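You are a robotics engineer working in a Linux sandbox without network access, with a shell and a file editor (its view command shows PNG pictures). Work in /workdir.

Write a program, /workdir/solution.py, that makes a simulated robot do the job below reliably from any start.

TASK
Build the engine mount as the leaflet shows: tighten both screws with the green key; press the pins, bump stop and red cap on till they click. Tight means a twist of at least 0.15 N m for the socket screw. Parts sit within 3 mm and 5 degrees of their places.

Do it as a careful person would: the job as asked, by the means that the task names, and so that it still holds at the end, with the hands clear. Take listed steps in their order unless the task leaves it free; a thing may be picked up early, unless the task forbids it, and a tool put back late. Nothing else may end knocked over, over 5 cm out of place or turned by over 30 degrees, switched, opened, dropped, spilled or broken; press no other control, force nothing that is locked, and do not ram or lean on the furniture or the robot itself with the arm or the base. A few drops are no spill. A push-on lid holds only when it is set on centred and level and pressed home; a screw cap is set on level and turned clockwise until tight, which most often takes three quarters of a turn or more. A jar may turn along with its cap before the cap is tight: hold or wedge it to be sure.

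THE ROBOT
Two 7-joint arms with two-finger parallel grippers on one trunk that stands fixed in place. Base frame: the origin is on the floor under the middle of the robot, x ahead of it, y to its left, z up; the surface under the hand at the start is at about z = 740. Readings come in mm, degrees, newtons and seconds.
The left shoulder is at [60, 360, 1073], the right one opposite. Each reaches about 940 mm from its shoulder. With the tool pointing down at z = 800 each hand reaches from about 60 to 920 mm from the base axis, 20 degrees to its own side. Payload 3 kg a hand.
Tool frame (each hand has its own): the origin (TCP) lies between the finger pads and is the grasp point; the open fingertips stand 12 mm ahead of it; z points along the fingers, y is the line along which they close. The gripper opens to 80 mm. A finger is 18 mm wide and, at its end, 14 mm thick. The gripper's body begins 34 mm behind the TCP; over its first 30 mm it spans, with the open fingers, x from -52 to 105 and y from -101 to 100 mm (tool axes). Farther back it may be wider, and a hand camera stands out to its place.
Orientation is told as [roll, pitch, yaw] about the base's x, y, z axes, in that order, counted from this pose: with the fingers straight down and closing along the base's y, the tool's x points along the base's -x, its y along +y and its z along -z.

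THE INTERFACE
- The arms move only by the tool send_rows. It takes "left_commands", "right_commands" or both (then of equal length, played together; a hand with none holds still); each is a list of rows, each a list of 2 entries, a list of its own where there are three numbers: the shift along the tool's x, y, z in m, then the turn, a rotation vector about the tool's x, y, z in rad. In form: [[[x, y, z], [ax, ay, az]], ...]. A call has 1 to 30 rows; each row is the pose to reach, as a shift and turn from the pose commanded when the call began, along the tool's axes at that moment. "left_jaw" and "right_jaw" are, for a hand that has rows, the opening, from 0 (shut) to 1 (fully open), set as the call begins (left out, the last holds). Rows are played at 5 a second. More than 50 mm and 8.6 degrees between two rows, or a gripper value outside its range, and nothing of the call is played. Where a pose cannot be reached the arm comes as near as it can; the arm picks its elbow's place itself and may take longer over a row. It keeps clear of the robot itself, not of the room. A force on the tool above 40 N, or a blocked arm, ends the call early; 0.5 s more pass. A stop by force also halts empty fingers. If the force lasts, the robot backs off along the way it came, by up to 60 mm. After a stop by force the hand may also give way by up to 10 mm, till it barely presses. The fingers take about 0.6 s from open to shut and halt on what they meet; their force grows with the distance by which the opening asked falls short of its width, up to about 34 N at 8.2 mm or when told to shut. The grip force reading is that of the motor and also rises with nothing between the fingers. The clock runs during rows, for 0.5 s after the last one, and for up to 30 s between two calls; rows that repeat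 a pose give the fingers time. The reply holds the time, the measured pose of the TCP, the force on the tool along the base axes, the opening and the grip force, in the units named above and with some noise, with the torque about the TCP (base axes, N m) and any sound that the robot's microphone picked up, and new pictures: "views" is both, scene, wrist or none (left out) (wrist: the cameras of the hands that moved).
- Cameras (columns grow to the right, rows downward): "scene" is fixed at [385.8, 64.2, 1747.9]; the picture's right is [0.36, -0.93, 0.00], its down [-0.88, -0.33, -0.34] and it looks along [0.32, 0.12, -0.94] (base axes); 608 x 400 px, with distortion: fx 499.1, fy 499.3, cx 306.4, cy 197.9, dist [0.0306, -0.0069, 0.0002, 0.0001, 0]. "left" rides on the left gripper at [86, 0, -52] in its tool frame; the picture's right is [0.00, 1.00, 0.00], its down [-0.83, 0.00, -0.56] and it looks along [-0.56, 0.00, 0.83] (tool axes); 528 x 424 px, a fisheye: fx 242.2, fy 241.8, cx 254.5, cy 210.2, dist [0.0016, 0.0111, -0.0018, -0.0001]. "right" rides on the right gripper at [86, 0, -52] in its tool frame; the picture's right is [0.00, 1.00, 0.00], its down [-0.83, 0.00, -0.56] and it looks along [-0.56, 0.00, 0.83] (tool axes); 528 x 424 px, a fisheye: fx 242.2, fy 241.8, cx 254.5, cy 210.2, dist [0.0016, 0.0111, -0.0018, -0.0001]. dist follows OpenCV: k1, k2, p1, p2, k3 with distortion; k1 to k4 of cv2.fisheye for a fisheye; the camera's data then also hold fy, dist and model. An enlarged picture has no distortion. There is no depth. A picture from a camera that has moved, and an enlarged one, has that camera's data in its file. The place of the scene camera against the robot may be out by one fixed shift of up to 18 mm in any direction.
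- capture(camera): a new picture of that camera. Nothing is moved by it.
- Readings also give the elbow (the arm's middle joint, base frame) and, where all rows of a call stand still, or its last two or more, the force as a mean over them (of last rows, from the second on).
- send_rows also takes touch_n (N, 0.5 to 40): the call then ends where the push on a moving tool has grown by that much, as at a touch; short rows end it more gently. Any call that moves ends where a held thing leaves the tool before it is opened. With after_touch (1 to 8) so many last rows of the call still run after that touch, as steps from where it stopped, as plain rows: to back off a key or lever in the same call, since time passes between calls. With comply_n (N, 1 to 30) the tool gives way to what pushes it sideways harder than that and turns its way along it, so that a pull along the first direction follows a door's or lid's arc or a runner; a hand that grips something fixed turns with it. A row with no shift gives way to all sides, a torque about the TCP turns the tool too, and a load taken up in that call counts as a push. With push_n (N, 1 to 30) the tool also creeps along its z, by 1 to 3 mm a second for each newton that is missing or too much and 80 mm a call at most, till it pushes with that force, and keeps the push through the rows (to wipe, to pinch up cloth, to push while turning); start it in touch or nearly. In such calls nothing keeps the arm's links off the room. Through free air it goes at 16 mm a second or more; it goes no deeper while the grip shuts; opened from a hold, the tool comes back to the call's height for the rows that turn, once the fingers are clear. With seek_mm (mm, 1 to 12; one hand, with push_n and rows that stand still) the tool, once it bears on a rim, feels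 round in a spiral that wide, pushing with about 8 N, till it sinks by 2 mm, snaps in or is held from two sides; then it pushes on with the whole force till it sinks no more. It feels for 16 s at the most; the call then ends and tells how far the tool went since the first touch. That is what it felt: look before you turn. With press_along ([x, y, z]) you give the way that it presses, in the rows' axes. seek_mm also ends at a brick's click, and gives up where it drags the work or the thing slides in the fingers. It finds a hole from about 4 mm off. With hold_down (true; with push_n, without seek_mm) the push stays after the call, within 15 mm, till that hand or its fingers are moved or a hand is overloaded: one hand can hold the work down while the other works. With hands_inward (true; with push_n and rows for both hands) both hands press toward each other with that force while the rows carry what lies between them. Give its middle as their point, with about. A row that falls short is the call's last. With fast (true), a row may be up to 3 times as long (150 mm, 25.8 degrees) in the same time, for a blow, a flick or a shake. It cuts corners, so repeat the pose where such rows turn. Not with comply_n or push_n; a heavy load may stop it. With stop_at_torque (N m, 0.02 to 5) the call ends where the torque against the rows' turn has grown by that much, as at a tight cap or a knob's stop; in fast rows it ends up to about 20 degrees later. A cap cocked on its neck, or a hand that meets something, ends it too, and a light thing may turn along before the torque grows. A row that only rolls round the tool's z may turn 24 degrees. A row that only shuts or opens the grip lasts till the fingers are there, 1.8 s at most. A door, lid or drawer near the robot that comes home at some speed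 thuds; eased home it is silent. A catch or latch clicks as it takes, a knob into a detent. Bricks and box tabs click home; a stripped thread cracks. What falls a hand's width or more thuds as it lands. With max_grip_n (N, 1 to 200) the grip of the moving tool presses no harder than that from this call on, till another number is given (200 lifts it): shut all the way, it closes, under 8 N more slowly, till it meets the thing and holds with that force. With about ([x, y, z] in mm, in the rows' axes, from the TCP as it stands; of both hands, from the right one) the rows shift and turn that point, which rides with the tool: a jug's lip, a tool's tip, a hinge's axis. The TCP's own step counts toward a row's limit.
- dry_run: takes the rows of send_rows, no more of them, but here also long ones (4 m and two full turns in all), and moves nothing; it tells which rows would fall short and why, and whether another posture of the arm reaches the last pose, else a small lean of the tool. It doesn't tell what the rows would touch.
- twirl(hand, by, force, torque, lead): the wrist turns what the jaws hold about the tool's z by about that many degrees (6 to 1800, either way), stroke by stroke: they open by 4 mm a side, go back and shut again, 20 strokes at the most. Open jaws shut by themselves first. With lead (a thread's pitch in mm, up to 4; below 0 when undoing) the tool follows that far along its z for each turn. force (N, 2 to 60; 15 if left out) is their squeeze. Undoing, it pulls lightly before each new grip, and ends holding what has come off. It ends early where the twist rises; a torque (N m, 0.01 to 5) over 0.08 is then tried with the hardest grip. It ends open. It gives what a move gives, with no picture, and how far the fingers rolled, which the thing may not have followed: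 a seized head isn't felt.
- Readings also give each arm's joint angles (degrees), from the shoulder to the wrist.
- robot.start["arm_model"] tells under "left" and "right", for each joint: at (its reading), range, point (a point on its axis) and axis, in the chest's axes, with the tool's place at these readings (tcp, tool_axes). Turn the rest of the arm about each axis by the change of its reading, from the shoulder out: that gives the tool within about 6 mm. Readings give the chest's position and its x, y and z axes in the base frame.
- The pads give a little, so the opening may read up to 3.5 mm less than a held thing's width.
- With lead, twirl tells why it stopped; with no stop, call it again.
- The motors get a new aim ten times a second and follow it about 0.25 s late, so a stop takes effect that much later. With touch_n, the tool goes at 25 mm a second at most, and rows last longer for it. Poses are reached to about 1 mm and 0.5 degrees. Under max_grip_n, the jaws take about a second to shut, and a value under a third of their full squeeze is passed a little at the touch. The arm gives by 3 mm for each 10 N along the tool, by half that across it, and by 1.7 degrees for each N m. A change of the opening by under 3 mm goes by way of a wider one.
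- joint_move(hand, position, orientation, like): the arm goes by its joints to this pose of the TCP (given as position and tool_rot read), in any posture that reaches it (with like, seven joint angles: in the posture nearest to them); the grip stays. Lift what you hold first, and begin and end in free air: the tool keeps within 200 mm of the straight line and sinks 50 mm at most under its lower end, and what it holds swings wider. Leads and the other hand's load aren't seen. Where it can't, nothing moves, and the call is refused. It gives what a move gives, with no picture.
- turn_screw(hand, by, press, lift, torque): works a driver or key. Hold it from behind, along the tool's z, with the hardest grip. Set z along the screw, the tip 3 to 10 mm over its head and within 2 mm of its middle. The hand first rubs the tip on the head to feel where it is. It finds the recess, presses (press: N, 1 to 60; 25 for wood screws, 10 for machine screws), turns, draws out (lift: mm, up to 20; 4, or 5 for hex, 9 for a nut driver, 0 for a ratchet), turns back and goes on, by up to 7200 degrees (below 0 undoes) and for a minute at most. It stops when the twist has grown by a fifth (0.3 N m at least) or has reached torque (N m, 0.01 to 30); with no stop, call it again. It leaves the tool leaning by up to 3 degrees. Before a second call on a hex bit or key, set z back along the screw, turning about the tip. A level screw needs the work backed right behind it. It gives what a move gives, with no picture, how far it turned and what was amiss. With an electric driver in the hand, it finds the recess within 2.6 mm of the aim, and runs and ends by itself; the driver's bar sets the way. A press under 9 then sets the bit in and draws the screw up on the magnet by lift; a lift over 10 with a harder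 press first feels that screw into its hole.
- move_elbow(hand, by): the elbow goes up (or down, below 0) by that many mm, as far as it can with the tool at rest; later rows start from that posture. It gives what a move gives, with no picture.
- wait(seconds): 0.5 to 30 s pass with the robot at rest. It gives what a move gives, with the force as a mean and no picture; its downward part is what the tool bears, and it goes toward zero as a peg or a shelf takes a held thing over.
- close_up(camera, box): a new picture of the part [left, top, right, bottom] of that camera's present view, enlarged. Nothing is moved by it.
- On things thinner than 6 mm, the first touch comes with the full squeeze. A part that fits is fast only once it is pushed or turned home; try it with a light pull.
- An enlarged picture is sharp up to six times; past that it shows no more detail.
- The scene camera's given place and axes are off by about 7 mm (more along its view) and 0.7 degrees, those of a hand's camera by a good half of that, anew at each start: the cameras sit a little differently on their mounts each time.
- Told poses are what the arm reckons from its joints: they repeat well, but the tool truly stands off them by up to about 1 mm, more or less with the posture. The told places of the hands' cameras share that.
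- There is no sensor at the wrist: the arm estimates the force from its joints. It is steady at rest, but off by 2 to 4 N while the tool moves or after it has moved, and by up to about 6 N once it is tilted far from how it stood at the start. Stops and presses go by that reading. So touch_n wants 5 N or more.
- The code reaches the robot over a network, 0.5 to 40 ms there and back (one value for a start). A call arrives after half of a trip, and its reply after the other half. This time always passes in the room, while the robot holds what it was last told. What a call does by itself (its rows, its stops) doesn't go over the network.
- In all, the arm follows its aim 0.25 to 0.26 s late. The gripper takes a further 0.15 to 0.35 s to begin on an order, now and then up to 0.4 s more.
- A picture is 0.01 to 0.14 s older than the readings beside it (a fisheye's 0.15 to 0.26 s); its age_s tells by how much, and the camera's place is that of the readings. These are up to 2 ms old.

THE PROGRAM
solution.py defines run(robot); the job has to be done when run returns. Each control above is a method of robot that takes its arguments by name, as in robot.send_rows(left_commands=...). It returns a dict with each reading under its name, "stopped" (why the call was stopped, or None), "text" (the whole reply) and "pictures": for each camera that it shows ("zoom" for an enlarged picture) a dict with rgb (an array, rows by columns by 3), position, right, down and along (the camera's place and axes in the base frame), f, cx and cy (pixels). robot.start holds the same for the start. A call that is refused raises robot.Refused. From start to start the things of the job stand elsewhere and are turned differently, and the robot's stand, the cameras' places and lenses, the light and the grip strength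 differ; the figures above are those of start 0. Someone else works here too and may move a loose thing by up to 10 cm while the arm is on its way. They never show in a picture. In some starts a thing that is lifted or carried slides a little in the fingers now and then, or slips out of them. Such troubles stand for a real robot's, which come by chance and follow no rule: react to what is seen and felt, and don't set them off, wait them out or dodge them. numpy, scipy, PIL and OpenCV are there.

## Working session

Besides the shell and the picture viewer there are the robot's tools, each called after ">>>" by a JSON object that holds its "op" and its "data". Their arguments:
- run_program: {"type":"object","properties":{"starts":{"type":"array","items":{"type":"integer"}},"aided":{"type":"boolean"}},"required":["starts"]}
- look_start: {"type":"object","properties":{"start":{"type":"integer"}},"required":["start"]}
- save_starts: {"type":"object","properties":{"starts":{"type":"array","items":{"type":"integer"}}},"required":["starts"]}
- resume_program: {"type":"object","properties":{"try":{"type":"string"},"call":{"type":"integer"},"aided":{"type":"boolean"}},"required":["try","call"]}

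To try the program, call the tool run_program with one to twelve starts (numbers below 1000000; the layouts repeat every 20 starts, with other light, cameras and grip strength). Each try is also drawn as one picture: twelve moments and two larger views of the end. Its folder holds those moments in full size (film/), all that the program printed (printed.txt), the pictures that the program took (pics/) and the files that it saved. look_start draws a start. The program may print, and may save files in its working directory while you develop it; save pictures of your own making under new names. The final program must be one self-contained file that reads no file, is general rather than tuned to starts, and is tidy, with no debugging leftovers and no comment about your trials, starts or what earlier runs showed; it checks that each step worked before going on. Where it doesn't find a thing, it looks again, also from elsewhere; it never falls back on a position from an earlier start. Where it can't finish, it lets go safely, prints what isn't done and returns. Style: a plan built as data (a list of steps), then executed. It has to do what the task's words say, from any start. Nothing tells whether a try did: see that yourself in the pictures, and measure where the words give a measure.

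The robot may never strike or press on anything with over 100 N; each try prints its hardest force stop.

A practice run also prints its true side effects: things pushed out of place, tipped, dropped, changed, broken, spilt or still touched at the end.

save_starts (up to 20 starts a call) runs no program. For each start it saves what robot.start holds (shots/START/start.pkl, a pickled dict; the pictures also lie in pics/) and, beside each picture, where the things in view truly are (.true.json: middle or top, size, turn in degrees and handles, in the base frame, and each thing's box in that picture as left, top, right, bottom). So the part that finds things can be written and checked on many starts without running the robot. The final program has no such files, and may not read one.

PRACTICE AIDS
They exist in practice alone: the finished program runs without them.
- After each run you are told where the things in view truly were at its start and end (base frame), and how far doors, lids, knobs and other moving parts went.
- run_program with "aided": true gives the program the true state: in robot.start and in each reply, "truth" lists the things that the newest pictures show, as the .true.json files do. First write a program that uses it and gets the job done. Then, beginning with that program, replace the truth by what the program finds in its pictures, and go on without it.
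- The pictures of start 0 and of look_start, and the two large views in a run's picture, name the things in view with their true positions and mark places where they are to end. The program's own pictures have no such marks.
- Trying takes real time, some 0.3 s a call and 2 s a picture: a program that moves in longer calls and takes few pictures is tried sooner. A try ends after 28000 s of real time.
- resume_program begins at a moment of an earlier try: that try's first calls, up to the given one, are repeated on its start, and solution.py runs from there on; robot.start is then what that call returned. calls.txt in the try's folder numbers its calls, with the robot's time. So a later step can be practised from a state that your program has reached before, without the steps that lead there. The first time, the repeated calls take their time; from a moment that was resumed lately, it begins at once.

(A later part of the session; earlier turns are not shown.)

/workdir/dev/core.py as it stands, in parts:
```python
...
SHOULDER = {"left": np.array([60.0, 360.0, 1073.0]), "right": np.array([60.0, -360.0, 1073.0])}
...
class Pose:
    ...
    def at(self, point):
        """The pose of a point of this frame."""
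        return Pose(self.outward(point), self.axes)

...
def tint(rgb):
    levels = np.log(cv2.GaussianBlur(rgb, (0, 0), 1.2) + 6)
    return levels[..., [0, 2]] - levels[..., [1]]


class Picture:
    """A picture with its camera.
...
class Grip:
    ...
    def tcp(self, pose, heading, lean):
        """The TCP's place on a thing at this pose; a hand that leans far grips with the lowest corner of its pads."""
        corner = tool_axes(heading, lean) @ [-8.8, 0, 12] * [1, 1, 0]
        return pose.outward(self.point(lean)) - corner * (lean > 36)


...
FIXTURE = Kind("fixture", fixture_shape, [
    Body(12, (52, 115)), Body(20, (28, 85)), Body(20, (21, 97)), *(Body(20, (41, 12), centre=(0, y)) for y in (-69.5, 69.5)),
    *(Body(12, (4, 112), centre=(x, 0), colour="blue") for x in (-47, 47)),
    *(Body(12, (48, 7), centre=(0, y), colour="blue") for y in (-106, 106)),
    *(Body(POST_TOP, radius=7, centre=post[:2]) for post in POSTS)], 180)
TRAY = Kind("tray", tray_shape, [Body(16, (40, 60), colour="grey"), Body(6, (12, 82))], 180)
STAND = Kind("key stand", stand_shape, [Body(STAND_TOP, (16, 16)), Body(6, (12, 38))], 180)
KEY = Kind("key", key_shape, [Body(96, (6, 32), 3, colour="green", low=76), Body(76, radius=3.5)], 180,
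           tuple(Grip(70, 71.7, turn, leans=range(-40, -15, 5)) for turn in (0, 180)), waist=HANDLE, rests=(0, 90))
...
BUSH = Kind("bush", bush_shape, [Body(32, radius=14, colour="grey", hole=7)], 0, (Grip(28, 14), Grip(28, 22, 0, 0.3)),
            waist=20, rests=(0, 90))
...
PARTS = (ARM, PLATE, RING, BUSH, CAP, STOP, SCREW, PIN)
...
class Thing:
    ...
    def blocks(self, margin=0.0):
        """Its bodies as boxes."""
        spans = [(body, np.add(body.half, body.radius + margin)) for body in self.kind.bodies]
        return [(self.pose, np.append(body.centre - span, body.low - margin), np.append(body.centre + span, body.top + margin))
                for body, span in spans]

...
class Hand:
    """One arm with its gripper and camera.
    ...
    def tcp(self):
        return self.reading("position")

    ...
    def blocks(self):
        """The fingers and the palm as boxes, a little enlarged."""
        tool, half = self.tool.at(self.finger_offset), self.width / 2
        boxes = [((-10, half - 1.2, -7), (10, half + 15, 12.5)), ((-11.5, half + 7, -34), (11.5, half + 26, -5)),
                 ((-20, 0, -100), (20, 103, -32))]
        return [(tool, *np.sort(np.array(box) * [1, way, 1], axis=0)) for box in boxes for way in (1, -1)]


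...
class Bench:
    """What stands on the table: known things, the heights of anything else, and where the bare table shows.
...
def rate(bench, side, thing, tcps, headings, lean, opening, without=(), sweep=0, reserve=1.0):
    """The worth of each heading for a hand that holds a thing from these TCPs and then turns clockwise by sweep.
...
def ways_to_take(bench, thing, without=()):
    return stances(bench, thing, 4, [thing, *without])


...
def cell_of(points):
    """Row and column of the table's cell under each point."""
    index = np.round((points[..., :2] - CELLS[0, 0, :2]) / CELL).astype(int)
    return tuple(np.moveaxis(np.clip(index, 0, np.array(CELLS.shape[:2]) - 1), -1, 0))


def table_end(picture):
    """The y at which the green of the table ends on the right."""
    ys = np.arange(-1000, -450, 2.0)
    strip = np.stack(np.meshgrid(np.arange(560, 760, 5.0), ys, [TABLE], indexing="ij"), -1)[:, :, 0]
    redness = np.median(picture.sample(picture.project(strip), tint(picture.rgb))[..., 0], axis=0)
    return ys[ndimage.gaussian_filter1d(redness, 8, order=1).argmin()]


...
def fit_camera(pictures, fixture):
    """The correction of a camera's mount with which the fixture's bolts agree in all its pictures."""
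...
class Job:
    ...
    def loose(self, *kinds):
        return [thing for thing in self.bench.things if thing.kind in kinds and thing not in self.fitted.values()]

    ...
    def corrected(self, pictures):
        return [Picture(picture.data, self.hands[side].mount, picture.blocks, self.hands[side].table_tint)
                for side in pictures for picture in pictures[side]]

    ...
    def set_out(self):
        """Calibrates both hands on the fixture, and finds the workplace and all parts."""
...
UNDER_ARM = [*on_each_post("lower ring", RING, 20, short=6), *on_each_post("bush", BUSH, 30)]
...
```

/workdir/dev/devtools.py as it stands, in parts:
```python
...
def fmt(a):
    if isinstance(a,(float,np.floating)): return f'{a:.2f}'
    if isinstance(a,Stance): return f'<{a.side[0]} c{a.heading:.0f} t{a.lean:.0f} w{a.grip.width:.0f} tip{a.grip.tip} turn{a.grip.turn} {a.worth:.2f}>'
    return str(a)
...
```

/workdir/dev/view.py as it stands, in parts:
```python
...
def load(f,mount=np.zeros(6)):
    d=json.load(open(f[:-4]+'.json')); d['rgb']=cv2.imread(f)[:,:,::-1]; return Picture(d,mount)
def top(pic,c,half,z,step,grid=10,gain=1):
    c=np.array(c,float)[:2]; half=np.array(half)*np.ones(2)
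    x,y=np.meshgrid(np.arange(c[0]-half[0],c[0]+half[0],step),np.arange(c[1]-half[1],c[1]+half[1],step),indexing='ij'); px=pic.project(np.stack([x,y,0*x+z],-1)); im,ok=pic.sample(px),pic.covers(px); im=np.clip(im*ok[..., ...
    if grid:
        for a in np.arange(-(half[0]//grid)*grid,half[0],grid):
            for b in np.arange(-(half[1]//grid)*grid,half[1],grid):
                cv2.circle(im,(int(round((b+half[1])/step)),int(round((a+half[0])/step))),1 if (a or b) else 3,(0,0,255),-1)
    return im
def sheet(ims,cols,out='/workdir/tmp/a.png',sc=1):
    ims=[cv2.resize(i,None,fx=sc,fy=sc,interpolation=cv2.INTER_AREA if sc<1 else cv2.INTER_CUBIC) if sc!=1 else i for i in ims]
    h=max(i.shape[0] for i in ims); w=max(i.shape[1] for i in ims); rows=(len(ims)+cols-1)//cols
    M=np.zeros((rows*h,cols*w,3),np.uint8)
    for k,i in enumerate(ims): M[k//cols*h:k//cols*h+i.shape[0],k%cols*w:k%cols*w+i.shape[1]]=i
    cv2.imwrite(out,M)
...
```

```bash
cd /workdir && cat dev/view.py | head -60; cat dev/looks.py | head -60; cat dev/full.py; cat build.sh; sed -n 1,110p src/20_pictures.py; cat src/50_survey.py
```

```text
import sys; sys.path.insert(0,'/workdir/dev')
from core import *
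import pickle, json, glob
np.set_printoptions(precision=2,suppress=True,linewidth=200)
def load(f,mount=np.zeros(6)):
    d=json.load(open(f[:-4]+'.json')); d['rgb']=cv2.imread(f)[:,:,::-1]; return Picture(d,mount)
def top(pic,c,half,z,step,grid=10,gain=1):
    c=np.array(c,float)[:2]; half=np.array(half)*np.ones(2)
    x,y=np.meshgrid(np.arange(c[0]-half[0],c[0]+half[0],step),np.arange(c[1]-half[1],c[1]+half[1],step),indexing='ij'); px=pic.project(np.stack([x,y,0*x+z],-1)); im,ok=pic.sample(px),pic.covers(px); im=np.clip(im*ok[...,None]*gain,0,255).astype(np.uint8)[:,:,::-1].copy()
    if grid:
        for a in np.arange(-(half[0]//grid)*grid,half[0],grid):
            for b in np.arange(-(half[1]//grid)*grid,half[1],grid):
                cv2.circle(im,(int(round((b+half[1])/step)),int(round((a+half[0])/step))),1 if (a or b) else 3,(0,0,255),-1)
    return im
def sheet(ims,cols,out='/workdir/tmp/a.png',sc=1):
    ims=[cv2.resize(i,None,fx=sc,fy=sc,interpolation=cv2.INTER_AREA if sc<1 else cv2.INTER_CUBIC) if sc!=1 else i for i in ims]
    h=max(i.shape[0] for i in ims); w=max(i.shape[1] for i in ims); rows=(len(ims)+cols-1)//cols
    M=np.zeros((rows*h,cols*w,3),np.uint8)
    for k,i in enumerate(ims): M[k//cols*h:k//cols*h+i.shape[0],k%cols*w:k%cols*w+i.shape[1]]=i
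    cv2.imwrite(out,M)
def bgr(pic,gain=1): return np.clip(pic.rgb[:,:,::-1]*gain,0,255).astype(np.uint8).copy()
def draw(pic,shape,pose,im=None,col=(0,0,255),sc=1,gain=1):
    if im is None: im=cv2.resize(bgr(pic,gain),None,fx=sc,fy=sc,interpolation=cv2.INTER_CUBIC)
    e=visible_edges(shape,pic,pose)
    for u,v in pic.project(pose.outward(e[:,:3])): cv2.circle(im,(int(round(((u+.5)*sc-.5)*16)),int(round(((v+.5)*sc-.5)*16))),12,col,-1,cv2.LINE_AA,4)
    return im
def pfit(make,x0,pics,reach=1.0,show=None):
    """fit free parameters of an edge model make(x,eye) in world coordinates"""
    x=np.array(x0,float); I=Pose(np.zeros(3))
    for sh in (1,1,.6,.4,.3,.3):
        M=[]
        for p in pics:
            e=make(x,p.position); n=len(e); ok=p.sees(e[:,:3])
            w=max(sh*reach/pixel_size(p,e[0,:3]),1.5)
            f,nr,cl=nearest_edges(p,I,e,w); M.append((p,f,nr,cl*ok/w,x.copy()))
        def res(y):
            return np.concatenate([dot(f-p.project(make(y,p.position)[:,:3]),nr)*cl*2 for p,f,nr,cl,_ in M]+[(y-x0)*.02])
        r=least_squares(res,x,loss='cauchy',f_scale=.5); x=r.x
    return x
def circ(c,r,sign=0,n=60):
    a=np.arange(n)*2*np.pi/n; z=0*a
    return np.column_stack([c[0]+r*np.cos(a),c[1]+r*np.sin(a),c[2]+z,-np.sin(a),np.cos(a),z,z+sign])
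def seg(a,b,sign=0,n=30):
    a,b=np.array(a,float),np.array(b,float); s=np.linspace(.05,.95,n)[:,None]
    return np.column_stack([a+(b-a)*s,np.tile([*unit(b-a),sign],(n,1))])
from off import *
def looks(run):
    f=open(f'/workdir/runs/{run}/looks.pkl','rb'); out={}
    fs=sorted(glob.glob(f'/workdir/runs/{run}/pics/*_zoom.png'),key=lambda s:int(s.split('/')[-1].split('_')[0]))
    while True:
        try: r=pickle.load(f)
        except EOFError: break
        r['file']=fs[r['pic']] if r['pic']<len(fs) else None; out[r['n']]=r
    return out
def pic_of(r):
    p=Picture(dict(r['data'],rgb=cv2.imread(r['file'])[:,:,::-1]),np.zeros(6),[(Pose(*b[0]),b[1],b[2]) for b in r['blocks']],r['tint']); p.position,p.axes=r['cam']; return p
def shown(r,gain=1.3,edges=True):
    p=pic_of(r); im=bgr(p,gain)
    if edges:
        for u,v in p.project(r['edges']): cv2.circle(im,(int(u*16),int(v*16)),14,(0,0,255),-1,cv2.LINE_AA,4)
    cv2.putText(im,f"{r['n']} {r['tag']}",(4,20),0,.7,(255,255,0),2); return im
if __name__=='__main__':
    L=looks(sys.argv[1]); ns=[int(n) for n in sys.argv[4:]]
    sheet([shown(L[n]) for n in ns],int(sys.argv[2]),sc=float(sys.argv[3]))
def run(robot):
    steps(Job(Counted(robot)))
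#!/bin/bash
# build.sh [experiment.py] : core -> dev/core.py ; with an experiment, solution.py = core + experiment
cd /workdir; cat src/[0-9]*.py > dev/core.py
if [ -n "$1" ]; then cat dev/core.py dev/devtools.py "$@" > solution.py; else cp dev/core.py solution.py; fi
python3 -m py_compile solution.py && wc -l solution.py


# ---------------------------------------------------------------- pictures

# The logarithms of red and of blue over green, less those of the table top.
PALETTE = {"table": (0, 0), "grey": (0.11, 0.10), "yellow": (0.28, -0.4), "red": (1.1, 0), "orange": (1.05, -0.65),
           "green": (-0.65, -0.4), "blue": (-0.7, 0.95)}


def tint(rgb):
    levels = np.log(cv2.GaussianBlur(rgb, (0, 0), 1.2) + 6)
    return levels[..., [0, 2]] - levels[..., [1]]


class Picture:
    """A picture with its camera.

    mount corrects the camera's told place (a shift and a turn in its own axes); blocks are boxes that hide things;
    table_tint is how this camera renders the table top.
    """

    def __init__(self, data, mount=(0, 0, 0, 0, 0, 0), blocks=(), table_tint=None):
        self.data, self.blocks, self.table_tint, self.gradients = data, list(blocks), table_tint, {}
        self.rgb = np.asarray(data["rgb"], np.float32)
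        told = np.column_stack([data["right"], data["down"], data["along"]])
        self.position = np.asarray(data["position"], float) + told @ mount[:3]
        self.axes = told @ turned(mount[3:])

    def project(self, points):
        data = self.data
        local = (np.asarray(points, float) - self.position) @ self.axes
        if data.get("model") == "fisheye":
            off_axis = np.hypot(local[..., 0], local[..., 1]) + 1e-9
            angle = np.arctan2(off_axis, local[..., 2])
            bent = angle * (1 + sum(k * angle ** (2 * i + 2) for i, k in enumerate(data["dist"])))
            flat = local[..., :2] * (bent / off_axis)[..., None]
        else:
            flat = local[..., :2] / np.maximum(local[..., 2:], 1e-3)
        return flat * [data["f"], data.get("fy", data["f"])] + [data["cx"], data["cy"]]

    def covers(self, pixels, border=2):
        rows, columns = self.rgb.shape[:2]
        return np.all((pixels >= border) & (pixels <= [columns - 1 - border, rows - 1 - border]), axis=-1)

    def sees(self, points, blocks=()):
        seen = self.covers(self.project(points), 4)
        for pose, low, high in [*self.blocks, *blocks]:
            eye = pose.inward(self.position)
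            way = (pose.inward(points[seen]) - eye + 1e-9).T
            first, second = (low - eye)[:, None] / way, (high - eye)[:, None] / way
            enters, leaves = np.minimum(first, second).max(0), np.maximum(first, second).min(0)
            seen[seen] = ~((enters < leaves) & (enters < 1) & (leaves > 0))
        return seen

    def sample(self, pixels, image=None):
        """The image's values at these pixels (rows by columns by 2)."""
        image = self.rgb if image is None else image
        return cv2.remap(image, pixels.astype(np.float32), None, cv2.INTER_LINEAR, borderMode=cv2.BORDER_REPLICATE)

    @cached_property
    def colours(self):
        """For each pixel, the number of the nearest colour in the palette."""
        shades = np.array(list(PALETTE.values()), np.float32)
        return (((tint(self.rgb) - self.table_tint)[..., None, :] - shades) ** 2).sum(-1).argmin(-1).astype(np.uint8)

    def shows(self, colour, points):
        """How much of that colour the picture has at these points (rows by columns by 3)."""
        return self.sample(self.project(points), np.float32(self.colours == list(PALETTE).index(colour)))

    def contrast(self, pixels, normals, signs, blur):
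        """The step across each edge point, in grey levels; a sign tells on which side it must be brighter."""
        blur = round(max(blur, 0.8) * 4) / 4
        if blur not in self.gradients:
            soft = cv2.GaussianBlur(self.rgb, (0, 0), blur)
            self.gradients = {blur: [cv2.Sobel(soft, -1, *order) * blur * 2.5 / 8 for order in ((1, 0), (0, 1))]}
        by_column, by_row = (self.sample(pixels, image) for image in self.gradients[blur])
        across = by_column * normals[..., :1] + by_row * normals[..., 1:]
        along = by_row * normals[..., :1] - by_column * normals[..., 1:]
        step = np.where(signs == 0, np.sqrt((across ** 2).mean(-1)), signs * across.mean(-1))
        return np.maximum(step - 0.5 * np.sqrt((along ** 2).mean(-1)), 0)

    def scores(self, shape, pose, shifts, tolerance):
        """How well a shape's edges show, from 0 to 1, at each shift from a pose."""
        edges = visible_edges(shape, self, pose)
        if len(edges) < 8:
            return np.zeros(len(shifts))
        pixels = self.project(pose.outward(edges[:, :3]) + shifts[:, None])
        blur = 0.6 * tolerance / pixel_size(self, pose.position)
        contrast = self.contrast(pixels, edge_pixels(self, pose, edges)[1], edges[:, 6], blur)
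        return (contrast / (contrast + 12)).mean(1)

    @property
    def slopes(self):
        """The slopes of the logarithm of each colour, by column and by row."""
        soft = cv2.GaussianBlur(np.log(self.rgb + 10), (0, 0), 1.2)
        return np.array([cv2.Sobel(soft, -1, *order) * 3 / 8 for order in ((1, 0), (0, 1))])

    @property
    def steepness(self):
        return np.sqrt((self.slopes ** 2).sum(0).mean(-1))


class Outlines:
    """The edges of a picture that have plain ground beyond them: a faint outline counts, and a highlight doesn't."""

    def __init__(self, picture, point):
        self.picture, self.millimetre, self.widened = picture, 1 / pixel_size(picture, point), {}
        slopes, busy, self.maps = picture.slopes, cv2.GaussianBlur(picture.steepness, (0, 0), 1.5), []
        for angle in np.arange(16) * 22.5:
            ways = np.float32(spin(angle)[:2, :2].T)


# ---------------------------------------------------------------- finding things on the table

CELL = 1.5
CELLS = np.stack(np.meshgrid(np.arange(530, 1010, CELL), np.arange(-690, 690, CELL), [TABLE], indexing="ij"), -1)[:, :, 0]


def cell_of(points):
    """Row and column of the table's cell under each point."""
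    index = np.round((points[..., :2] - CELLS[0, 0, :2]) / CELL).astype(int)
    return tuple(np.moveaxis(np.clip(index, 0, np.array(CELLS.shape[:2]) - 1), -1, 0))


def table_end(picture):
    """The y at which the green of the table ends on the right."""
    ys = np.arange(-1000, -450, 2.0)
    strip = np.stack(np.meshgrid(np.arange(560, 760, 5.0), ys, [TABLE], indexing="ij"), -1)[:, :, 0]
    redness = np.median(picture.sample(picture.project(strip), tint(picture.rgb))[..., 0], axis=0)
    return ys[ndimage.gaussian_filter1d(redness, 8, order=1).argmin()]


def colour_map(pictures, colour, height):
    """For each cell, the share of the pictures that show this colour at this height above it."""
    points = CELLS + height * UP
    seen = [picture.sees(points) for picture in pictures]
    shown = sum(picture.shows(colour, points) * mask for picture, mask in zip(pictures, seen))
    return np.float32(shown / np.maximum(sum(seen), 1))


def candidates(kind, pictures, least, base=0.0):
    """Poses at which the pictures have the colours of this kind, with other colours round it; the best first."""
    reach = int((kind.radius + 10) / CELL)
    offsets = CELL * np.stack(np.mgrid[-reach:reach + 1, -reach:reach + 1], -1)
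    layers = {}
    for body in kind.bodies:
        if body.colour:
            layers.setdefault((body.colour, base + body.top), []).append(body)
    maps = {layer: colour_map(pictures, *layer) for layer in layers}
    best, best_yaw = np.zeros(CELLS.shape[:2]), np.zeros(CELLS.shape[:2])
    for yaw in range(0, max(kind.period, 1), 5):
        local = offsets @ spin(yaw)[:2, :2]
        gap = np.min([body.distance(local) for body in kind.bodies], axis=0)
        score = 0
        for layer, bodies in layers.items():
            inside = np.any([(body.distance(local) < -0.5) & (np.linalg.norm(local - body.centre, axis=-1) >= body.hole)
                             for body in bodies], axis=0)
            around = (gap > 2) & (np.min([body.distance(local) for body in bodies], axis=0) < 8)
            score += cv2.filter2D(maps[layer], -1, inside / inside.sum() - around / around.sum()) / len(layers)
        best_yaw[score > best] = yaw
        best = np.maximum(best, score)
    while best.max() > least:
        cell = np.unravel_index(best.argmax(), best.shape)
        yield Pose(CELLS[cell] + base * UP, spin(wrap(best_yaw[cell], kind.period or 360))), best[cell]
        best[np.linalg.norm(CELLS - CELLS[cell], axis=-1) < max(kind.radius, 15)] = 0


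def fit_standing(kind, pictures, pose, reach=3.0):
    """The pose of an upright thing near this one, at the same height, and the share of its edges that show."""
    pictures = sorted(pictures, key=lambda picture: (not picture.sees(pose.position[None])[0],
                                                     np.linalg.norm(picture.position - pose.position)))
    turns = np.arange(-7.5, 7.6, 1.5) if kind.period else (0,)
    step = max(0.6, pixel_size(pictures[0], pose.position))
    pose = search(kind.shape, pictures[:1], [pose.spun(turn) for turn in turns], grid([reach, reach, 0], step), 1.3 * step)
    return refine(kind.shape, pictures[:None if kind.period else 2], pose, [3, 3, 0, 0, 0, 3 if kind.period else 0], 2 * step)


def fit_leaning(kind, picture, pose):
    """The pose of a thing that stands in a hole here and may lean in it, and the share of its edges that show."""
    leans = [pose.changed(np.array([0, 0, 0, *lean])) for lean in grid([18, 18, 0], 2) if np.linalg.norm(lean) < 19]
    pose = search(kind.shape, [picture], leans, grid([2, 2, 0], 1, pose.axes), 1.5)
    pose = search(kind.shape, [picture], [pose.spun(turn) for turn in range(-12, 13, 2)], grid([2, 2, 1], 0.5, pose.axes), 0.8)
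    return refine(kind.shape, [picture], pose, [2, 2, 0.5, 2, 2, 3], 1.5)


def fit_hanging_key(picture, pose, heading):
    """The key's pose between the fingers, where it sinks and swings, and the share of its tip's edges that show."""
    pose = search(handle_shape, [picture], [pose.at(HANDLE * UP)], grid([0.5, 0, 12], 0.25, spin(heading)) - 10 * UP, 0.5)
    pose, _ = refine(handle_shape, [picture], pose, [0, 0, 2, 0, 0, 0])
    swings = [pose.changed(np.array([0, 0, 0, roll, swing, 0]))
              for swing in np.arange(-20, 20, 0.4) for roll in (-1.2, -0.6, 0, 0.6, 1.2)]
    pose = search(tip_shape, [picture], swings, np.zeros((1, 3)), 0.3)
    pose, share = refine(tip_shape, [picture], pose, [0, 0, 0, 1, 1, 0], 0.6)
    return pose.at(-HANDLE * UP), share


def socket_turn(picture, top):
    """The bearing of a corner of the hexagon socket at this place, from the directions of the edges in it."""
    offsets = grid([3.6, 3.6, 0], 0.08).reshape(91, 91, 3)
    by_y, by_x = np.gradient(cv2.GaussianBlur(picture.sample(picture.project(top + offsets)).mean(-1), (0, 0), 1.3))
    slopes = (by_x + 1j * by_y)[np.linalg.norm(offsets, axis=-1) < 3.3]
    return np.angle(-(np.abs(slopes) ** 2 * np.exp(6j * np.angle(slopes))).sum(), deg=True) / 6


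def clutter_map(pictures, things):
    """Heights of what stands on the table besides these things, and where the bare table shows.

    Its height is not known: it counts as 50 mm high, or as a board that leans back if it runs out of view.
    """
    blocks = [block for thing in things for block in thing.blocks(4)]
    seen = [picture.sees(CELLS, blocks) for picture in pictures]
    bare = np.any([mask & (picture.shows("table", CELLS) > 0.5) for picture, mask in zip(pictures, seen)], axis=0)
    taken = ndimage.binary_opening(np.any(seen, axis=0) & ~bare, iterations=2)
    taken &= np.logical_or.accumulate(ndimage.binary_opening(bare, iterations=5), axis=0)
    board = np.logical_and.accumulate(~ndimage.binary_opening(bare, iterations=3)[::-1], axis=0)[::-1]
    board &= np.logical_or.accumulate(board & taken, axis=0)
    heights = np.where(board, 1.7 * CELL * np.cumsum(board, axis=0), 50 * taken)
    return ndimage.maximum_filter(heights, 5), bare


def fit_camera(pictures, fixture):
    """The correction of a camera's mount with which the fixture's bolts agree in all its pictures."""
    marks = []
    for picture in pictures:
        if picture.sees(fixture.outward(BOLTS)).all():
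            poses = [fixture.spun(turn) for turn in np.arange(-9, 9.1, 1.5)]
            pose = search(fixture_shape, [picture], poses, grid([21, 21, 4.5], 1.5) * [1, 1, 2], 1.5)
            for bolt in BOLTS:
                head = search(round_shape(2.2, 1), [picture], [pose.at(bolt)], grid([4, 4, 0], 0.5), 0.7)
                head, share = refine(round_shape(2.2, 1), [picture], head, [2, 2, 0, 0, 0, 0], 0.8)
                if share > 0.7:
                    marks.append((dict(picture.data, rgb=[]), bolt, picture.project(head.position)))
    if len(marks) < 14:
        raise Trouble("the fixture's bolts don't show")

    def misses(guess):
        pose = fixture.changed(np.array([*guess[6:8], 0, 0, 0, guess[8]]))
        gaps = [Picture(data, guess[:6]).project(pose.outward(bolt)) - pixel for data, bolt, pixel in marks]
        return np.concatenate([*gaps, 0.5 * guess[3:6]])

    best = least_squares(misses, np.zeros(9), loss="cauchy", f_scale=0.7)
    note("camera", len(marks), best.x, np.median(np.abs(best.fun)))
    return best.x[:6]
```

```bash
cd /workdir && cat src/40_hand.py; cat runs/044_start101/pics/005_zoom.json | head -50 | tr -d ' \n' | cut -c1-800
```

```text
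# ---------------------------------------------------------------- the hands

class Hand:
    """One arm with its gripper and camera.

    aim is the commanded TCP; load is the thing in the fingers, hold the grip on it and held its pose in the tool's frame.
    """

    def __init__(self, robot, side):
        self.robot, self.side, self.reply = robot, side, robot.start
        self.aim, self.aim_axes = self.tcp, self.axes
        self.heading = self.lean = None
        self.read_attitude(180)
        self.mount, self.finger_offset, self.table_tint = np.zeros(6), np.zeros(3), None
        self.load = self.hold = self.held = None
        self.sounds, self.asides = [], [0, 12, -12]
        first = Picture(robot.start["pictures"][side])
        self.lens = first.data
        self.camera_place = (first.position - self.tcp) @ self.axes
        self.camera_axes = self.axes.T @ first.axes

    def reading(self, name):
        return np.array(self.reply[f"{self.side}_{name}"], float)

    @property
    def tcp(self):
        return self.reading("position")

    @property
    def axes(self):
        return Rotation.from_euler("xyz", self.reading("tool_rot"), degrees=True).as_matrix() @ np.diag([-1.0, 1, -1])

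    @property
    def tool(self):
        return Pose(self.tcp, self.axes)

    @property
    def stance(self):
        return np.array([*self.aim, self.heading, self.lean])

    @property
    def width(self):
        return float(self.reading("width"))

    @property
    def force(self):
        return self.reading("contact_force")

    @property
    def load_pose(self):
        return self.tool.carrying(self.held)

    @property
    def tangled(self):
        return abs(self.reading("joint angles")[2]) > 85

    def holds(self):
        return self.load is not None and -self.hold.slack < self.width - self.hold.width < 3

    def tcp_for(self, position, heading=None, lean=None):
        """The TCP at which the held thing is at this place."""
        axes = self.axes if heading is None else tool_axes(heading, self.lean if lean is None else lean)
        return position - axes @ self.held.position

    def play(self, poses, opening=None, **options):
        """Sends (tcp, axes) as rows; tells whether something stopped them."""
        for first in range(0, len(poses), 30):
            batch = poses[first:first + 30]
            rows = [[((tcp - self.aim) @ self.aim_axes / 1000).tolist(),
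                     np.radians(rotation_vector(self.aim_axes.T @ axes)).tolist()] for tcp, axes in batch]
            call = {f"{self.side}_commands": rows, **options}
            if opening is not None:
                call[f"{self.side}_jaw"] = float(np.clip(opening / 80, 0, 1))
            self.reply = self.robot.send_rows(**call)
            self.sounds.append(self.reply.get("heard") or "")
            if self.reply["stopped"]:
                self.take_up(batch)
                return True
            self.aim, self.aim_axes = batch[-1]
            if "out of reach" in self.reply["text"]:
                short = self.distance_to(*batch[-1])
                note("SHORT", short, hand=self)
                self.aim, self.aim_axes = self.tcp, self.axes
                if short > 6:
                    return True
        return False

    def distance_to(self, tcp, axes):
        """How far the tool is from a pose; a degree counts as 2 mm."""
        return np.linalg.norm(tcp - self.tcp) + 2 * np.linalg.norm(rotation_vector(axes.T @ self.axes))

    def take_up(self, poses):
        """Reckons the commanded pose after these rows were stopped."""
        if "on the row's line" in self.reply["stopped"]:
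            poses = [(self.aim, self.aim_axes), *poses]
            shares = np.linspace(0, 1, 21)
            between = [(tcp + share * (next_tcp - tcp), axes @ turned(share * rotation_vector(axes.T @ next_axes)))
                       for (tcp, axes), (next_tcp, next_axes) in zip(poses, poses[1:]) for share in shares]
            self.aim, self.aim_axes = min(between, key=lambda pose: self.distance_to(*pose))
        else:
            self.aim, self.aim_axes = self.tcp, self.axes

    def recentre(self):
        """In free air: draws the reckoned command toward the measured pose, so that errors don't add up."""
        share = np.clip(np.linalg.norm(self.tcp - self.aim) / 2, 0.4, 1)
        self.aim = self.aim + share * (self.tcp - self.aim)
        self.aim_axes = self.aim_axes @ turned(share * rotation_vector(self.aim_axes.T @ self.axes))

    def follow(self, path, step=40.0, turn=7.0, rest=1, **options):
        """Goes along a path of (x, y, z, heading, lean) at so many mm and degrees a row."""
        points = paced(np.vstack([self.stance, path]), step, turn)
        axes = tool_axes(points[:, 3], points[:, 4])
        slant = rotation_vector(self.aim_axes.T @ axes[0])
        levelling = np.linspace(0, 1, 1 + int(np.ceil((np.linalg.norm(slant) - 0.5) / 6)))[1:]
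        poses = [(self.aim, self.aim_axes @ turned(share * slant)) for share in levelling] + list(zip(points[1:, :3], axes[1:]))
        stopped = self.play(poses + poses[-1:] * rest, **options)
        self.heading, self.lean = points[-1, 3:]
        if stopped:
            apart = np.linalg.norm(points[:, :3] - self.tcp, axis=1) + 100 * np.linalg.norm(axes - self.axes, axis=(1, 2))
            self.read_attitude(points[apart.argmin(), 3])
        return stopped

    def read_attitude(self, near):
        """Sets heading and lean by the commanded axes, counting whole turns from a heading near it."""
        self.heading = near + wrap(bearing(self.aim_axes[:, 0]) - near)
        self.lean = np.degrees(np.arcsin(self.aim_axes[2, 0]))

    def untangle(self):
        """Goes by the joints to a place ahead of the shoulder, pointing down, with the elbow up."""
        note("UNTANGLE", hand=self)
        tcp = SHOULDER[self.side] * [1, 0.8, 1] + [590, 0, -60]
        self.move(at_height(self.aim, tcp[2]))
        self.reply = self.robot.joint_move(hand=self.side, position=tcp.tolist(), orientation=[0, 0, 0],
                                           like=posture(self.side, tcp, 180, 0)[1].tolist())
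        self.aim, self.aim_axes = self.tcp, self.axes
        self.read_attitude(180)

    def move(self, tcp, heading=None, lean=None, **options):
        heading = self.heading if heading is None else heading
        lean = self.lean if lean is None else lean
        return self.follow([[*tcp, heading, lean]], **options)

    def grip(self, opening, rows=4, **options):
        self.play([(self.aim, self.aim_axes)] * rows, opening=opening, **options)

    def turn_load(self, places, headings, **options):
        """Turns the held thing about the vertical through a place, or through one for each heading."""
        places = np.broadcast_to(places, (len(headings), 3))
        return self.follow([[*self.tcp_for(place, heading), heading, self.lean] for place, heading in zip(places, headings)],
                           **options)

    def twist(self, place, headings, torque, **options):
        """Turns the held thing about a place; tells whether it came up against this torque."""
        self.turn_load(place, headings, stop_at_torque=torque, **options)
        return "torque" in (self.reply["stopped"] or "")

    def lower(self, position, force, straight=False, step=2.5):
        """Lowers the held thing to a place, or straight down to its height, till it meets this force."""
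        tcp = self.tcp_for(position)
        path = [at_height(self.tcp, tcp[2])] if straight else [at_height(tcp, self.aim[2]), tcp]
        touched = self.follow([[*point, self.heading, self.lean] for point in path], step, touch_n=force)
        note("lowered", touched, self.load_pose.position - position, hand=self)
        if not self.holds():
            raise Trouble(f"the {self.load.kind.name} slipped out of the fingers")
        return touched

    def feel_in(self, force, reach=3):
        """Presses down and feels round for the way in; if there is none, goes back to where it began."""
        start = self.tcp
        self.play([(self.aim, self.aim_axes)] * 3, push_n=force, seek_mm=reach, press_along=(-UP @ self.aim_axes).tolist())
        self.aim, self.aim_axes = self.tcp, self.axes
        note("felt", self.tcp - start, hand=self, text=True)
        if self.tcp[2] > start[2] - 0.8 and np.linalg.norm(self.tcp - start) > 2:
            self.follow([[*(place + UP), self.heading, self.lean] for place in (self.tcp, start)], step=3)

    def look(self, points, blocks=()):
        """An enlarged picture of the hand's camera that holds these points, once the arm has settled."""
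        self.reply = self.robot.wait(seconds=0.8)
        lens = dict(self.lens, position=self.tcp + self.axes @ self.camera_place)
        lens["right"], lens["down"], lens["along"] = (self.axes @ self.camera_axes).T
        pixels = Picture(lens, self.mount).project(points).reshape(-1, 2)
        size = np.array(self.lens["rgb"].shape[1::-1])
        middle = (pixels.min(0) + pixels.max(0)) / 2
        half = np.maximum(np.ptp(pixels, axis=0) / 2, 30)
        low, high = np.clip(middle - half, 0, size - 30), np.clip(middle + half, 30, size)
        reply = self.robot.close_up(camera=self.side, box=[int(v) for v in (*low, *high)])
        data = dict(reply["pictures"]["zoom"], position=lens["position"])
        return Picture(data, self.mount, [*self.blocks(), *blocks], self.table_tint)

    def blocks(self):
        """The fingers and the palm as boxes, a little enlarged."""
        tool, half = self.tool.at(self.finger_offset), self.width / 2
        boxes = [((-10, half - 1.2, -7), (10, half + 15, 12.5)), ((-11.5, half + 7, -34), (11.5, half + 26, -5)),
                 ((-20, 0, -100), (20, 103, -32))]
        return [(tool, *np.sort(np.array(box) * [1, way, 1], axis=0)) for box in boxes for way in (1, -1)]


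class Sighting:
    """A picture of the thing in a hand, and the poses that it may have there, about the middle of the grip."""

    def __init__(self, hand, hiding=()):
        kind = hand.load.kind
        self.hand, self.picture = hand, hand.look(Thing(kind, hand.load_pose).frame(9), hiding)
        self.pivot = Pose(hand.load_pose.outward([*hand.hold.place, (hand.hold.tip + kind.height) / 2]), spin(hand.heading))
        self.inner = self.pivot.relative(hand.load_pose)
        self.shape = placed(kind.shape, self.inner)
        self.turns = [self.pivot.spun(turn) for turn in (np.arange(-3, 3.1, 0.75) if kind is ARM else (0,))]
        self.looseness = np.array([0.5, 3 if kind is ARM else 0.3, 1]) * (kind.period > 0)

    def fit(self, poses, shifts, step, doubt, prior):
        pose = search(self.shape, [self.picture], poses, shifts, step)
        pose, _ = refine(self.shape, [self.picture], pose, doubt, 1.0, prior)
        return pose, agreement(self.shape, self.picture, pose)

    def shifted(self, reach):
        return self.fit(self.turns, grid([reach, 1.2, 0], 0.2, self.pivot.axes), 0.45, [2, 1, 0, *self.looseness], self.pivot)

    def sunk(self):
        depth = min(self.hand.load.kind.height - self.hand.hold.tip, 18)
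        shifts = grid([0, 0.8, depth / 2 + 1], 0.2, self.pivot.axes) - (depth / 2 - 1) * UP
        return self.fit(self.turns, shifts, 0.45, [0, 1, 3, *self.looseness], self.pivot)

    def swung(self):
        swings = [self.pivot.changed(np.array([0, 0, 0, 0, angle, 0])) for angle in range(-32, 33, 4)]
        doubt = [2, 1, 2, *np.maximum(self.looseness, [0, 4, 0])]
        return self.fit(swings, grid([7, 0.8, 7], 0.8, self.pivot.axes), 1.0, doubt, None)

    def accept(self, pose):
        self.hand.held = self.hand.tool.relative(pose.carrying(self.inner))
{"position":[614.1,469.6,1061.1],"right":[0.0006,1.0,-0.0012],"down":[0.8259,0.0001,0.5638],"along":[0.5638,-0.0014,-0.8259],"f":324.6,"cx":263.8,"cy":384.2,"age_s":0.206}
```

```bash
cd /workdir/dev && cat > t56.py <<'EOF'
from view import *
exec(open('/workdir/dev/devtools.py').read())
import core, os, collections
core.note=lambda *a,**k:None
def data(f):
    d=json.load(open(f[:-4]+'.json')); d['rgb']=cv2.imread(f)[:,:,::-1]; return d
def rebuild(run):
    fs=sorted(glob.glob(f'/workdir/runs/{run}/pics/*_zoom.png'),key=lambda s:int(s.split('/')[-1].split('_')[0]))
    D=[data(f) for f in fs[:24]]
    print([(os.path.basename(f)[:3],np.round(d['position']).tolist()) for f,d in zip(fs,D)])
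    return fs,D
if __name__=='__main__': rebuild(sys.argv[1])
EOF
python3 t56.py 044_start101; head -90 ../runs/044_start101/calls.txt | awk '{printf "%s:%s ", $1,$4}'
```

```text
[('005', [614.0, 470.0, 1061.0]), ('008', [614.0, 280.0, 1062.0]), ('012', [613.0, 90.0, 1061.0]), ('017', [614.0, -471.0, 1062.0]), ('020', [614.0, -280.0, 1062.0]), ('024', [613.0, -90.0, 1062.0]), ('028', [652.0, -203.0, 963.0]), ('032', [695.0, -179.0, 987.0]), ('035', [595.0, -218.0, 1001.0]), ('039', [635.0, -94.0, 988.0]), ('043', [737.0, -206.0, 987.0]), ('046', [816.0, -198.0, 1004.0]), ('050', [816.0, -198.0, 1004.0]), ('057', [573.0, 6.0, 962.0]), ('060', [605.0, -29.0, 986.0]), ('064', [524.0, 39.0, 1001.0]), ('067', [519.0, -91.0, 987.0]), ('071', [655.0, -19.0, 986.0]), ('075', [727.0, -55.0, 1003.0]), ('079', [727.0, -55.0, 1003.0]), ('085', [726.0, -386.0, 937.0]), ('088', [657.0, -386.0, 937.0]), ('092', [819.0, -117.0, 958.0]), ('096', [824.0, 26.0, 874.0])]
1:send_rows 2:send_rows 3:wait 4:close_up 5:send_rows 6:wait 7:close_up 8:send_rows 9:wait 10:close_up 11:send_rows 12:send_rows 13:wait 14:close_up 15:send_rows 16:wait 17:close_up 18:send_rows 19:wait 20:close_up 21:send_rows 22:wait 23:close_up 24:send_rows 25:wait 26:close_up 27:send_rows 28:wait 29:close_up 30:send_rows 31:wait 32:close_up 33:send_rows 34:wait 35:close_up 36:send_rows 37:wait 38:close_up 39:send_rows 40:wait 41:close_up 42:send_rows 43:send_rows 44:send_rows 45:wait 46:close_up 47:send_rows 48:wait 49:close_up 50:send_rows 51:wait 52:close_up 53:send_rows 54:wait 55:close_up 56:send_rows 57:wait 58:close_up 59:send_rows 60:wait 61:close_up 62:send_rows 63:wait 64:close_up 65:send_rows 66:send_rows 67:send_rows 68:wait 69:close_up 70:send_rows 71:wait 72:close_up 73:send_rows 74:wait 75:close_up 76:send_rows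 77:send_rows 78:wait 79:close_up 80:send_rows 81:send_rows 82:send_rows 83:wait 84:close_up 85:send_rows 86:send_rows 87:wait 88:close_up 89:send_rows 90:send_rows 
```

```bash
cd /workdir/dev && cat > t56.py <<'EOF'
from view import *
exec(open('/workdir/dev/devtools.py').read())
import core, os, collections
core.note=lambda *a,**k:None
def data(f):
    d=json.load(open(f[:-4]+'.json')); d['rgb']=cv2.imread(f)[:,:,::-1]; return d
class H: pass
def rebuild(run):
    fs=sorted(glob.glob(f'/workdir/runs/{run}/pics/*_zoom.png'),key=lambda s:int(s.split('/')[-1].split('_')[0]))
    D=[data(f) for f in fs[:24]]
    job=Job.__new__(Job); job.hands={s:H() for s in SHOULDER}
    job.bench=Bench(table_end(Picture(data(f'/workdir/runs/{run}/pics/000_right.png'))))
    job.fitted,job.holes,job.trail,job.sought={},[],[],collections.defaultdict(list); job.vantages=[750,700,650]
    ov={'left':[Picture(d) for d in D[:3]],'right':[Picture(d) for d in D[3:6]]}
    for s,h in job.hands.items():
        h.mount=np.zeros(6); h.table_tint=np.median([tint(p.rgb) for p in ov[s]],axis=(0,1,2)); h.side=s; h.load=None
        for p in ov[s]:
            hand=Hand.__new__(Hand); hand.side=s; hand.finger_offset=np.zeros(3)
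            ax=np.diag([-1.,1,-1]); tcp=p.position-ax@np.array([86,0,-52.]); 
            hand.reply={f'{s}_position':[750,p.position[1],1010],f'{s}_tool_rot':[0,0,0],f'{s}_width':80}
            p.blocks=hand.blocks()
    job.overview=lambda: ov
    def cal(hand,fixture):
        ds=D[6:12] if hand.side=='right' else D[13:19]
        hand.mount=fit_camera([Picture(d) for d in ds],fixture)
    job.calibrate=cal; job.survey_tray=lambda:None
    job.set_out()
    return job,ov
if __name__=='__main__':
    job,ov=rebuild(sys.argv[1]); b=job.bench
    pickle.dump((b.wall,[(t.kind.name,t.pose.position,t.pose.axes) for t in b.things],b.clutter,b.bare),open('/workdir/tmp/b101.pkl','wb'))
    print(b.wall,[(t.kind.name,t.pose.position.round(1).tolist()) for t in b.things])
    th=max(job.loose(BUSH),key=lambda t:t.pose.position[0])
    print([fmt(s) for s in ways_to_take(b,th).values()])
    print(b.clutter[cell_of(np.array([[[x,y] for x in range(890,1010,10)] for y in range(-180,-40,20)],float))])
    pics=job.corrected(ov)
    cl=np.clip(b.clutter*4,0,255).astype(np.uint8); im=cv2.cvtColor(cl,cv2.COLOR_GRAY2BGR); im[...,1]|=(b.bare*80).astype(np.uint8)
    sheet([im,top(pics[5],(770,0),(240,690),740,1.5,grid=0)],1)
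EOF
time python3 t56.py 044_start101
```

```text
-774.0 [('fixture', [818.2, -161.0, 740.0]), ('tray', [737.9, -386.0, 740.0]), ('key stand', [858.8, -381.6, 740.0]), ('key', [857.8, -381.2, 744.0]), ('cast arm', [682.9, -131.3, 740.0]), ('plate', [615.5, -342.7, 740.0]), ('ring', [743.4, 120.9, 740.0]), ('ring', [761.7, 37.8, 740.0]), ('ring', [659.0, -0.6, 740.0]), ('ring', [588.6, 8.5, 740.0]), ('bush', [745.6, -100.0, 740.0]), ('bush', [904.9, -115.2, 740.0]), ('cap', [751.1, -481.0, 740.0])]
['<r c380 t40 w28 tip14 turn0 0.18>', '<r c380 t40 w28 tip22 turn0 0.21>']
[[0. 0. 0. 0. 0. 0. 0. 0. 0. 0. 0. 0.]
 [0. 0. 0. 0. 0. 0. 0. 0. 0. 0. 0. 0.]
 [0. 0. 0. 0. 0. 0. 0. 0. 0. 0. 0. 0.]
 [0. 0. 0. 0. 0. 0. 0. 0. 0. 0. 0. 0.]
 [0. 0. 0. 0. 0. 0. 0. 0. 0. 0. 0. 0.]
 [0. 0. 0. 0. 0. 0. 0. 0. 0. 0. 0. 0.]
 [0. 0. 0. 0. 0. 0. 0. 0. 0. 0. 0. 0.]]
real	0m47.287s
user	0m51.955s
sys	0m1.786s
```

```bash
cd /workdir/dev && cat > t57.py <<'EOF'
from view import *
exec(open('/workdir/dev/devtools.py').read())
import core, time
core.note=lambda *a,**k:None
wall,things,cl,bare=pickle.load(open('/workdir/tmp/b101.pkl','rb'))
K={k.name:k for k in (FIXTURE,TRAY,STAND,KEY,*PARTS)}
b=Bench(wall,[Thing(K[n],Pose(p,a)) for n,p,a in things],[],cl,bare)
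fx=b.things[0]; print(fx.pose.yaw)
th=max([t for t in b.things if t.kind is BUSH],key=lambda t:t.pose.position[0])
def fine(th,play,hstep=2.,lstep=1,reserve=1):
    H=np.arange(-90,480,hstep); out=[]
    for g in BUSH.grips:
        for lean in range(20,56,lstep):
            for side in ['right']:
                w=rate(b,side,th,np.broadcast_to(g.tcp(th.pose,H,lean),(len(H),3)),H,lean,g.width+2*play,[th],0,reserve)
                if w.max()>0: out.append((round(float(w.max()),2),g.tip,lean,float(H[w.argmax()])))
    return sorted(out)[::-1][:3]
def rep(tag):
    print(tag,[fmt(s) for s in ways_to_take(b,th).values()],fine(th,4),fine(th,4,2.5,5))
rep('start')
for seat in UNDER_ARM[:3]:
    near=min([t for t in b.things if t.kind is seat.kind and t.pose.position[2]<741 and t is not th],key=lambda t:np.linalg.norm(t.pose.position-fx.pose.position))
    near.pose=fx.pose.at(seat.place); rep(seat.name); print(near.pose.position)
EOF
time python3 t57.py; grep -n "bush" ../runs/034_start61/printed.txt | cut -c1-200 | head -20
```

```text
-0.04506881210020189
start ['<r c380 t40 w28 tip14 turn0 0.18>', '<r c380 t40 w28 tip22 turn0 0.21>'] [(0.48, 22, 40, 384.0), (0.46, 22, 41, 384.0), (0.44, 22, 39, 384.0)] [(0.47, 22, 40, 382.5), (0.33, 14, 40, 382.5), (0.16, 22, 45, 382.5)]
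lower ring 1 ['<r c380 t40 w28 tip22 turn0 0.21>'] [(0.48, 22, 40, 384.0), (0.46, 22, 41, 384.0), (0.44, 22, 39, 384.0)] [(0.47, 22, 40, 382.5), (0.16, 22, 35, 385.0)]
[ 818.28 -116.02  760.  ]
lower ring 2 ['<r c380 t40 w28 tip22 turn0 0.21>'] [(0.48, 22, 40, 384.0), (0.46, 22, 41, 384.0), (0.44, 22, 39, 384.0)] [(0.47, 22, 40, 382.5), (0.16, 22, 35, 385.0)]
[ 818.21 -206.02  760.  ]
bush 1 [] [(0.29, 22, 40, 388.0), (0.28, 22, 39, 388.0), (0.25, 22, 38, 388.0)] [(0.33, 22, 40, 387.5)]
[ 818.28 -116.02  770.  ]
real	0m5.813s
user	0m5.811s
sys	0m0.114s
```

```bash
cd /workdir && nproc && grep -n "HEADINGS\|ways_to_take\|stances(" src/*.py | cut -c1-170 && cat dev/ed.py dev/strip.py && for d in runs/0[34]*_start*; do n=${d##*start}; echo "$((n%20)) $d"; done | sort -n | awk '{a[$1]=a[$1]" "$2} END{for(k=0;k<20;k++) print k, a[k]}' | sed 's#runs/##g'
```

```text
2
src/45_plan.py:5:HEADINGS = np.arange(-90.0, 480.0, 10.0)
src/45_plan.py:121:def stances(bench, thing, play, without=(), period=360, sweep=0):
src/45_plan.py:125:        headings = thing.pose.yaw + grip.turn + period * np.arange(-4, 5) if thing.kind.period else HEADINGS
src/45_plan.py:133:def ways_to_take(bench, thing, without=()):
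src/45_plan.py:134:    return stances(bench, thing, 4, [thing, *without])
src/45_plan.py:170:        there = ways_to_take(bench, Thing(thing.kind, spot), [thing])
src/55_fallen.py:159:    picks = ways_to_take(bench, fallen).values()
src/55_fallen.py:169:    picks, least = ways_to_take(bench, fallen).values(), best.worth + 0.1 * (best.worth > 0)
src/60_job.py:388:        transfer = best_stopover(self.bench, thing, ways_to_take(self.bench, thing), spots)
src/60_job.py:396:                   and other.clearance(thing.rim()).min() < 90 and ways_to_take(self.bench, thing, [other]))
src/60_job.py:404:                worth = max((pick.worth for pick in ways_to_take(later, thing, self.loose(ARM)).values()), default=0)
src/60_job.py:417:            picks = {thing: ways_to_take(self.bench, thing) for thing in loose}
src/60_job.py:476:        places = stances(self.bench, Thing(kind, goal.at(seat.short * UP)), 2.5, period=kind.period, sweep=sweep)
src/60_job.py:551:        stance = max(ways_to_take(self.bench, key).values(), key=rating, default=None)
src/60_job.py:639:            transfers = (best_transfer(key, home, ways_to_take(self.bench, key), stances(self.bench, Thing(KEY, home), 2.5, [key]))
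def sub(path, old, new, count=1):
    path='/workdir/src/'+path if not path.startswith('/') else path
    s=open(path).read(); assert s.count(old)==count, (path, old, s.count(old))
    open(path,'w').write(s.replace(old,new))
def between(path, start, end, new):
    path='/workdir/src/'+path if not path.startswith('/') else path
    s=open(path).read(); assert s.count(start)==1,(start,s.count(start)); i=s.index(start); j=s.index(end,i+1) if end else len(s)
    open(path,'w').write(s[:i]+new+s[j:])
"""src -> final solution.py without the note(...) lines; lists what is then unused."""
import ast,glob,re,builtins
src=''.join(open(f).read() for f in sorted(glob.glob('/workdir/src/[0-9]*.py')))
lines=[l for l in src.splitlines(True) if not re.match(r'\s*note\(',l)]
out=''.join(lines); tree=ast.parse(out); assert 'note(' not in out
open('/workdir/solution.py','w').write(out); print(len(lines),'lines; longest',max(map(len,lines)),'; over 130:',sum(len(l)>131 for l in lines))
for f in ast.walk(tree):
    if isinstance(f,ast.FunctionDef):
        st={n.id for n in ast.walk(f) if isinstance(n,ast.Name) and isinstance(n.ctx,ast.Store)}|{a.arg for a in f.args.args}
        ld={n.id for n in ast.walk(f) if isinstance(n,ast.Name) and isinstance(n.ctx,ast.Load)}
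        u=st-ld-{'_','self'}
        if u: print('unused in',f.name,u)
words=re.findall(r'\w+',out)
for n in ast.walk(tree):
    names=[n.name] if isinstance(n,(ast.FunctionDef,ast.ClassDef)) else [t.id for t in n.targets if isinstance(t,ast.Name)] if isinstance(n,ast.Assign) else [n.attr] if isinstance(n,ast.Attribute) and isinstance(n.ctx,ast.Store) else [a.asname or a.name.split('.')[0] for a in n.names] if isinstance(n,(ast.Import,ast.ImportFrom)) else []
    for name in names:
        if words.count(name)<2 and name not in('run','__init__'): print('never used',name)
0  033_start40 037_start60 044_start100
1  031_start21 032_start41 034_start61 035_start1 036_start1 044_start101
2  031_start22 035_start2 038_start82 039_start82 040_start82 041_start42 044_start102
3  031_start23 033_start43 034_start63 035_start3 044_start103
4  033_start44 037_start44 044_start104
5  030_start5 031_start25 033_start45 038_start85 039_start85 040_start85 044_start105
6  030_start6 031_start26 032_start46 034_start66 035_start6 044_start106
7  031_start27 034_start67 041_start47 044_start107
8  031_start28 032_start48 037_start28 044_start108
9  031_start29 034_start69 041_start49 044_start109
10  032_start50 033_start30 037_start30 038_start70 039_start70 044_start110
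11  033_start31 037_start31 038_start71 039_start71 040_start71 041_start51 044_start111
12  033_start32 038_start72 039_start72 040_start72 041_start52 043_start112
13  033_start33 037_start33 038_start73 039_start73 040_start73 041_start53
14  031_start34 033_start54 038_start74 039_start74 040_start74
15  033_start35 038_start75 039_start75 040_start75 043_start115
16  033_start36 038_start76 039_start76 040_start76 042_start76
17  031_start37 037_start37 038_start77 039_start77 040_start77
18  031_start38 038_start78 039_start78 040_start78
19  031_start39 033_start59 037_start39 038_start79 039_start79
```

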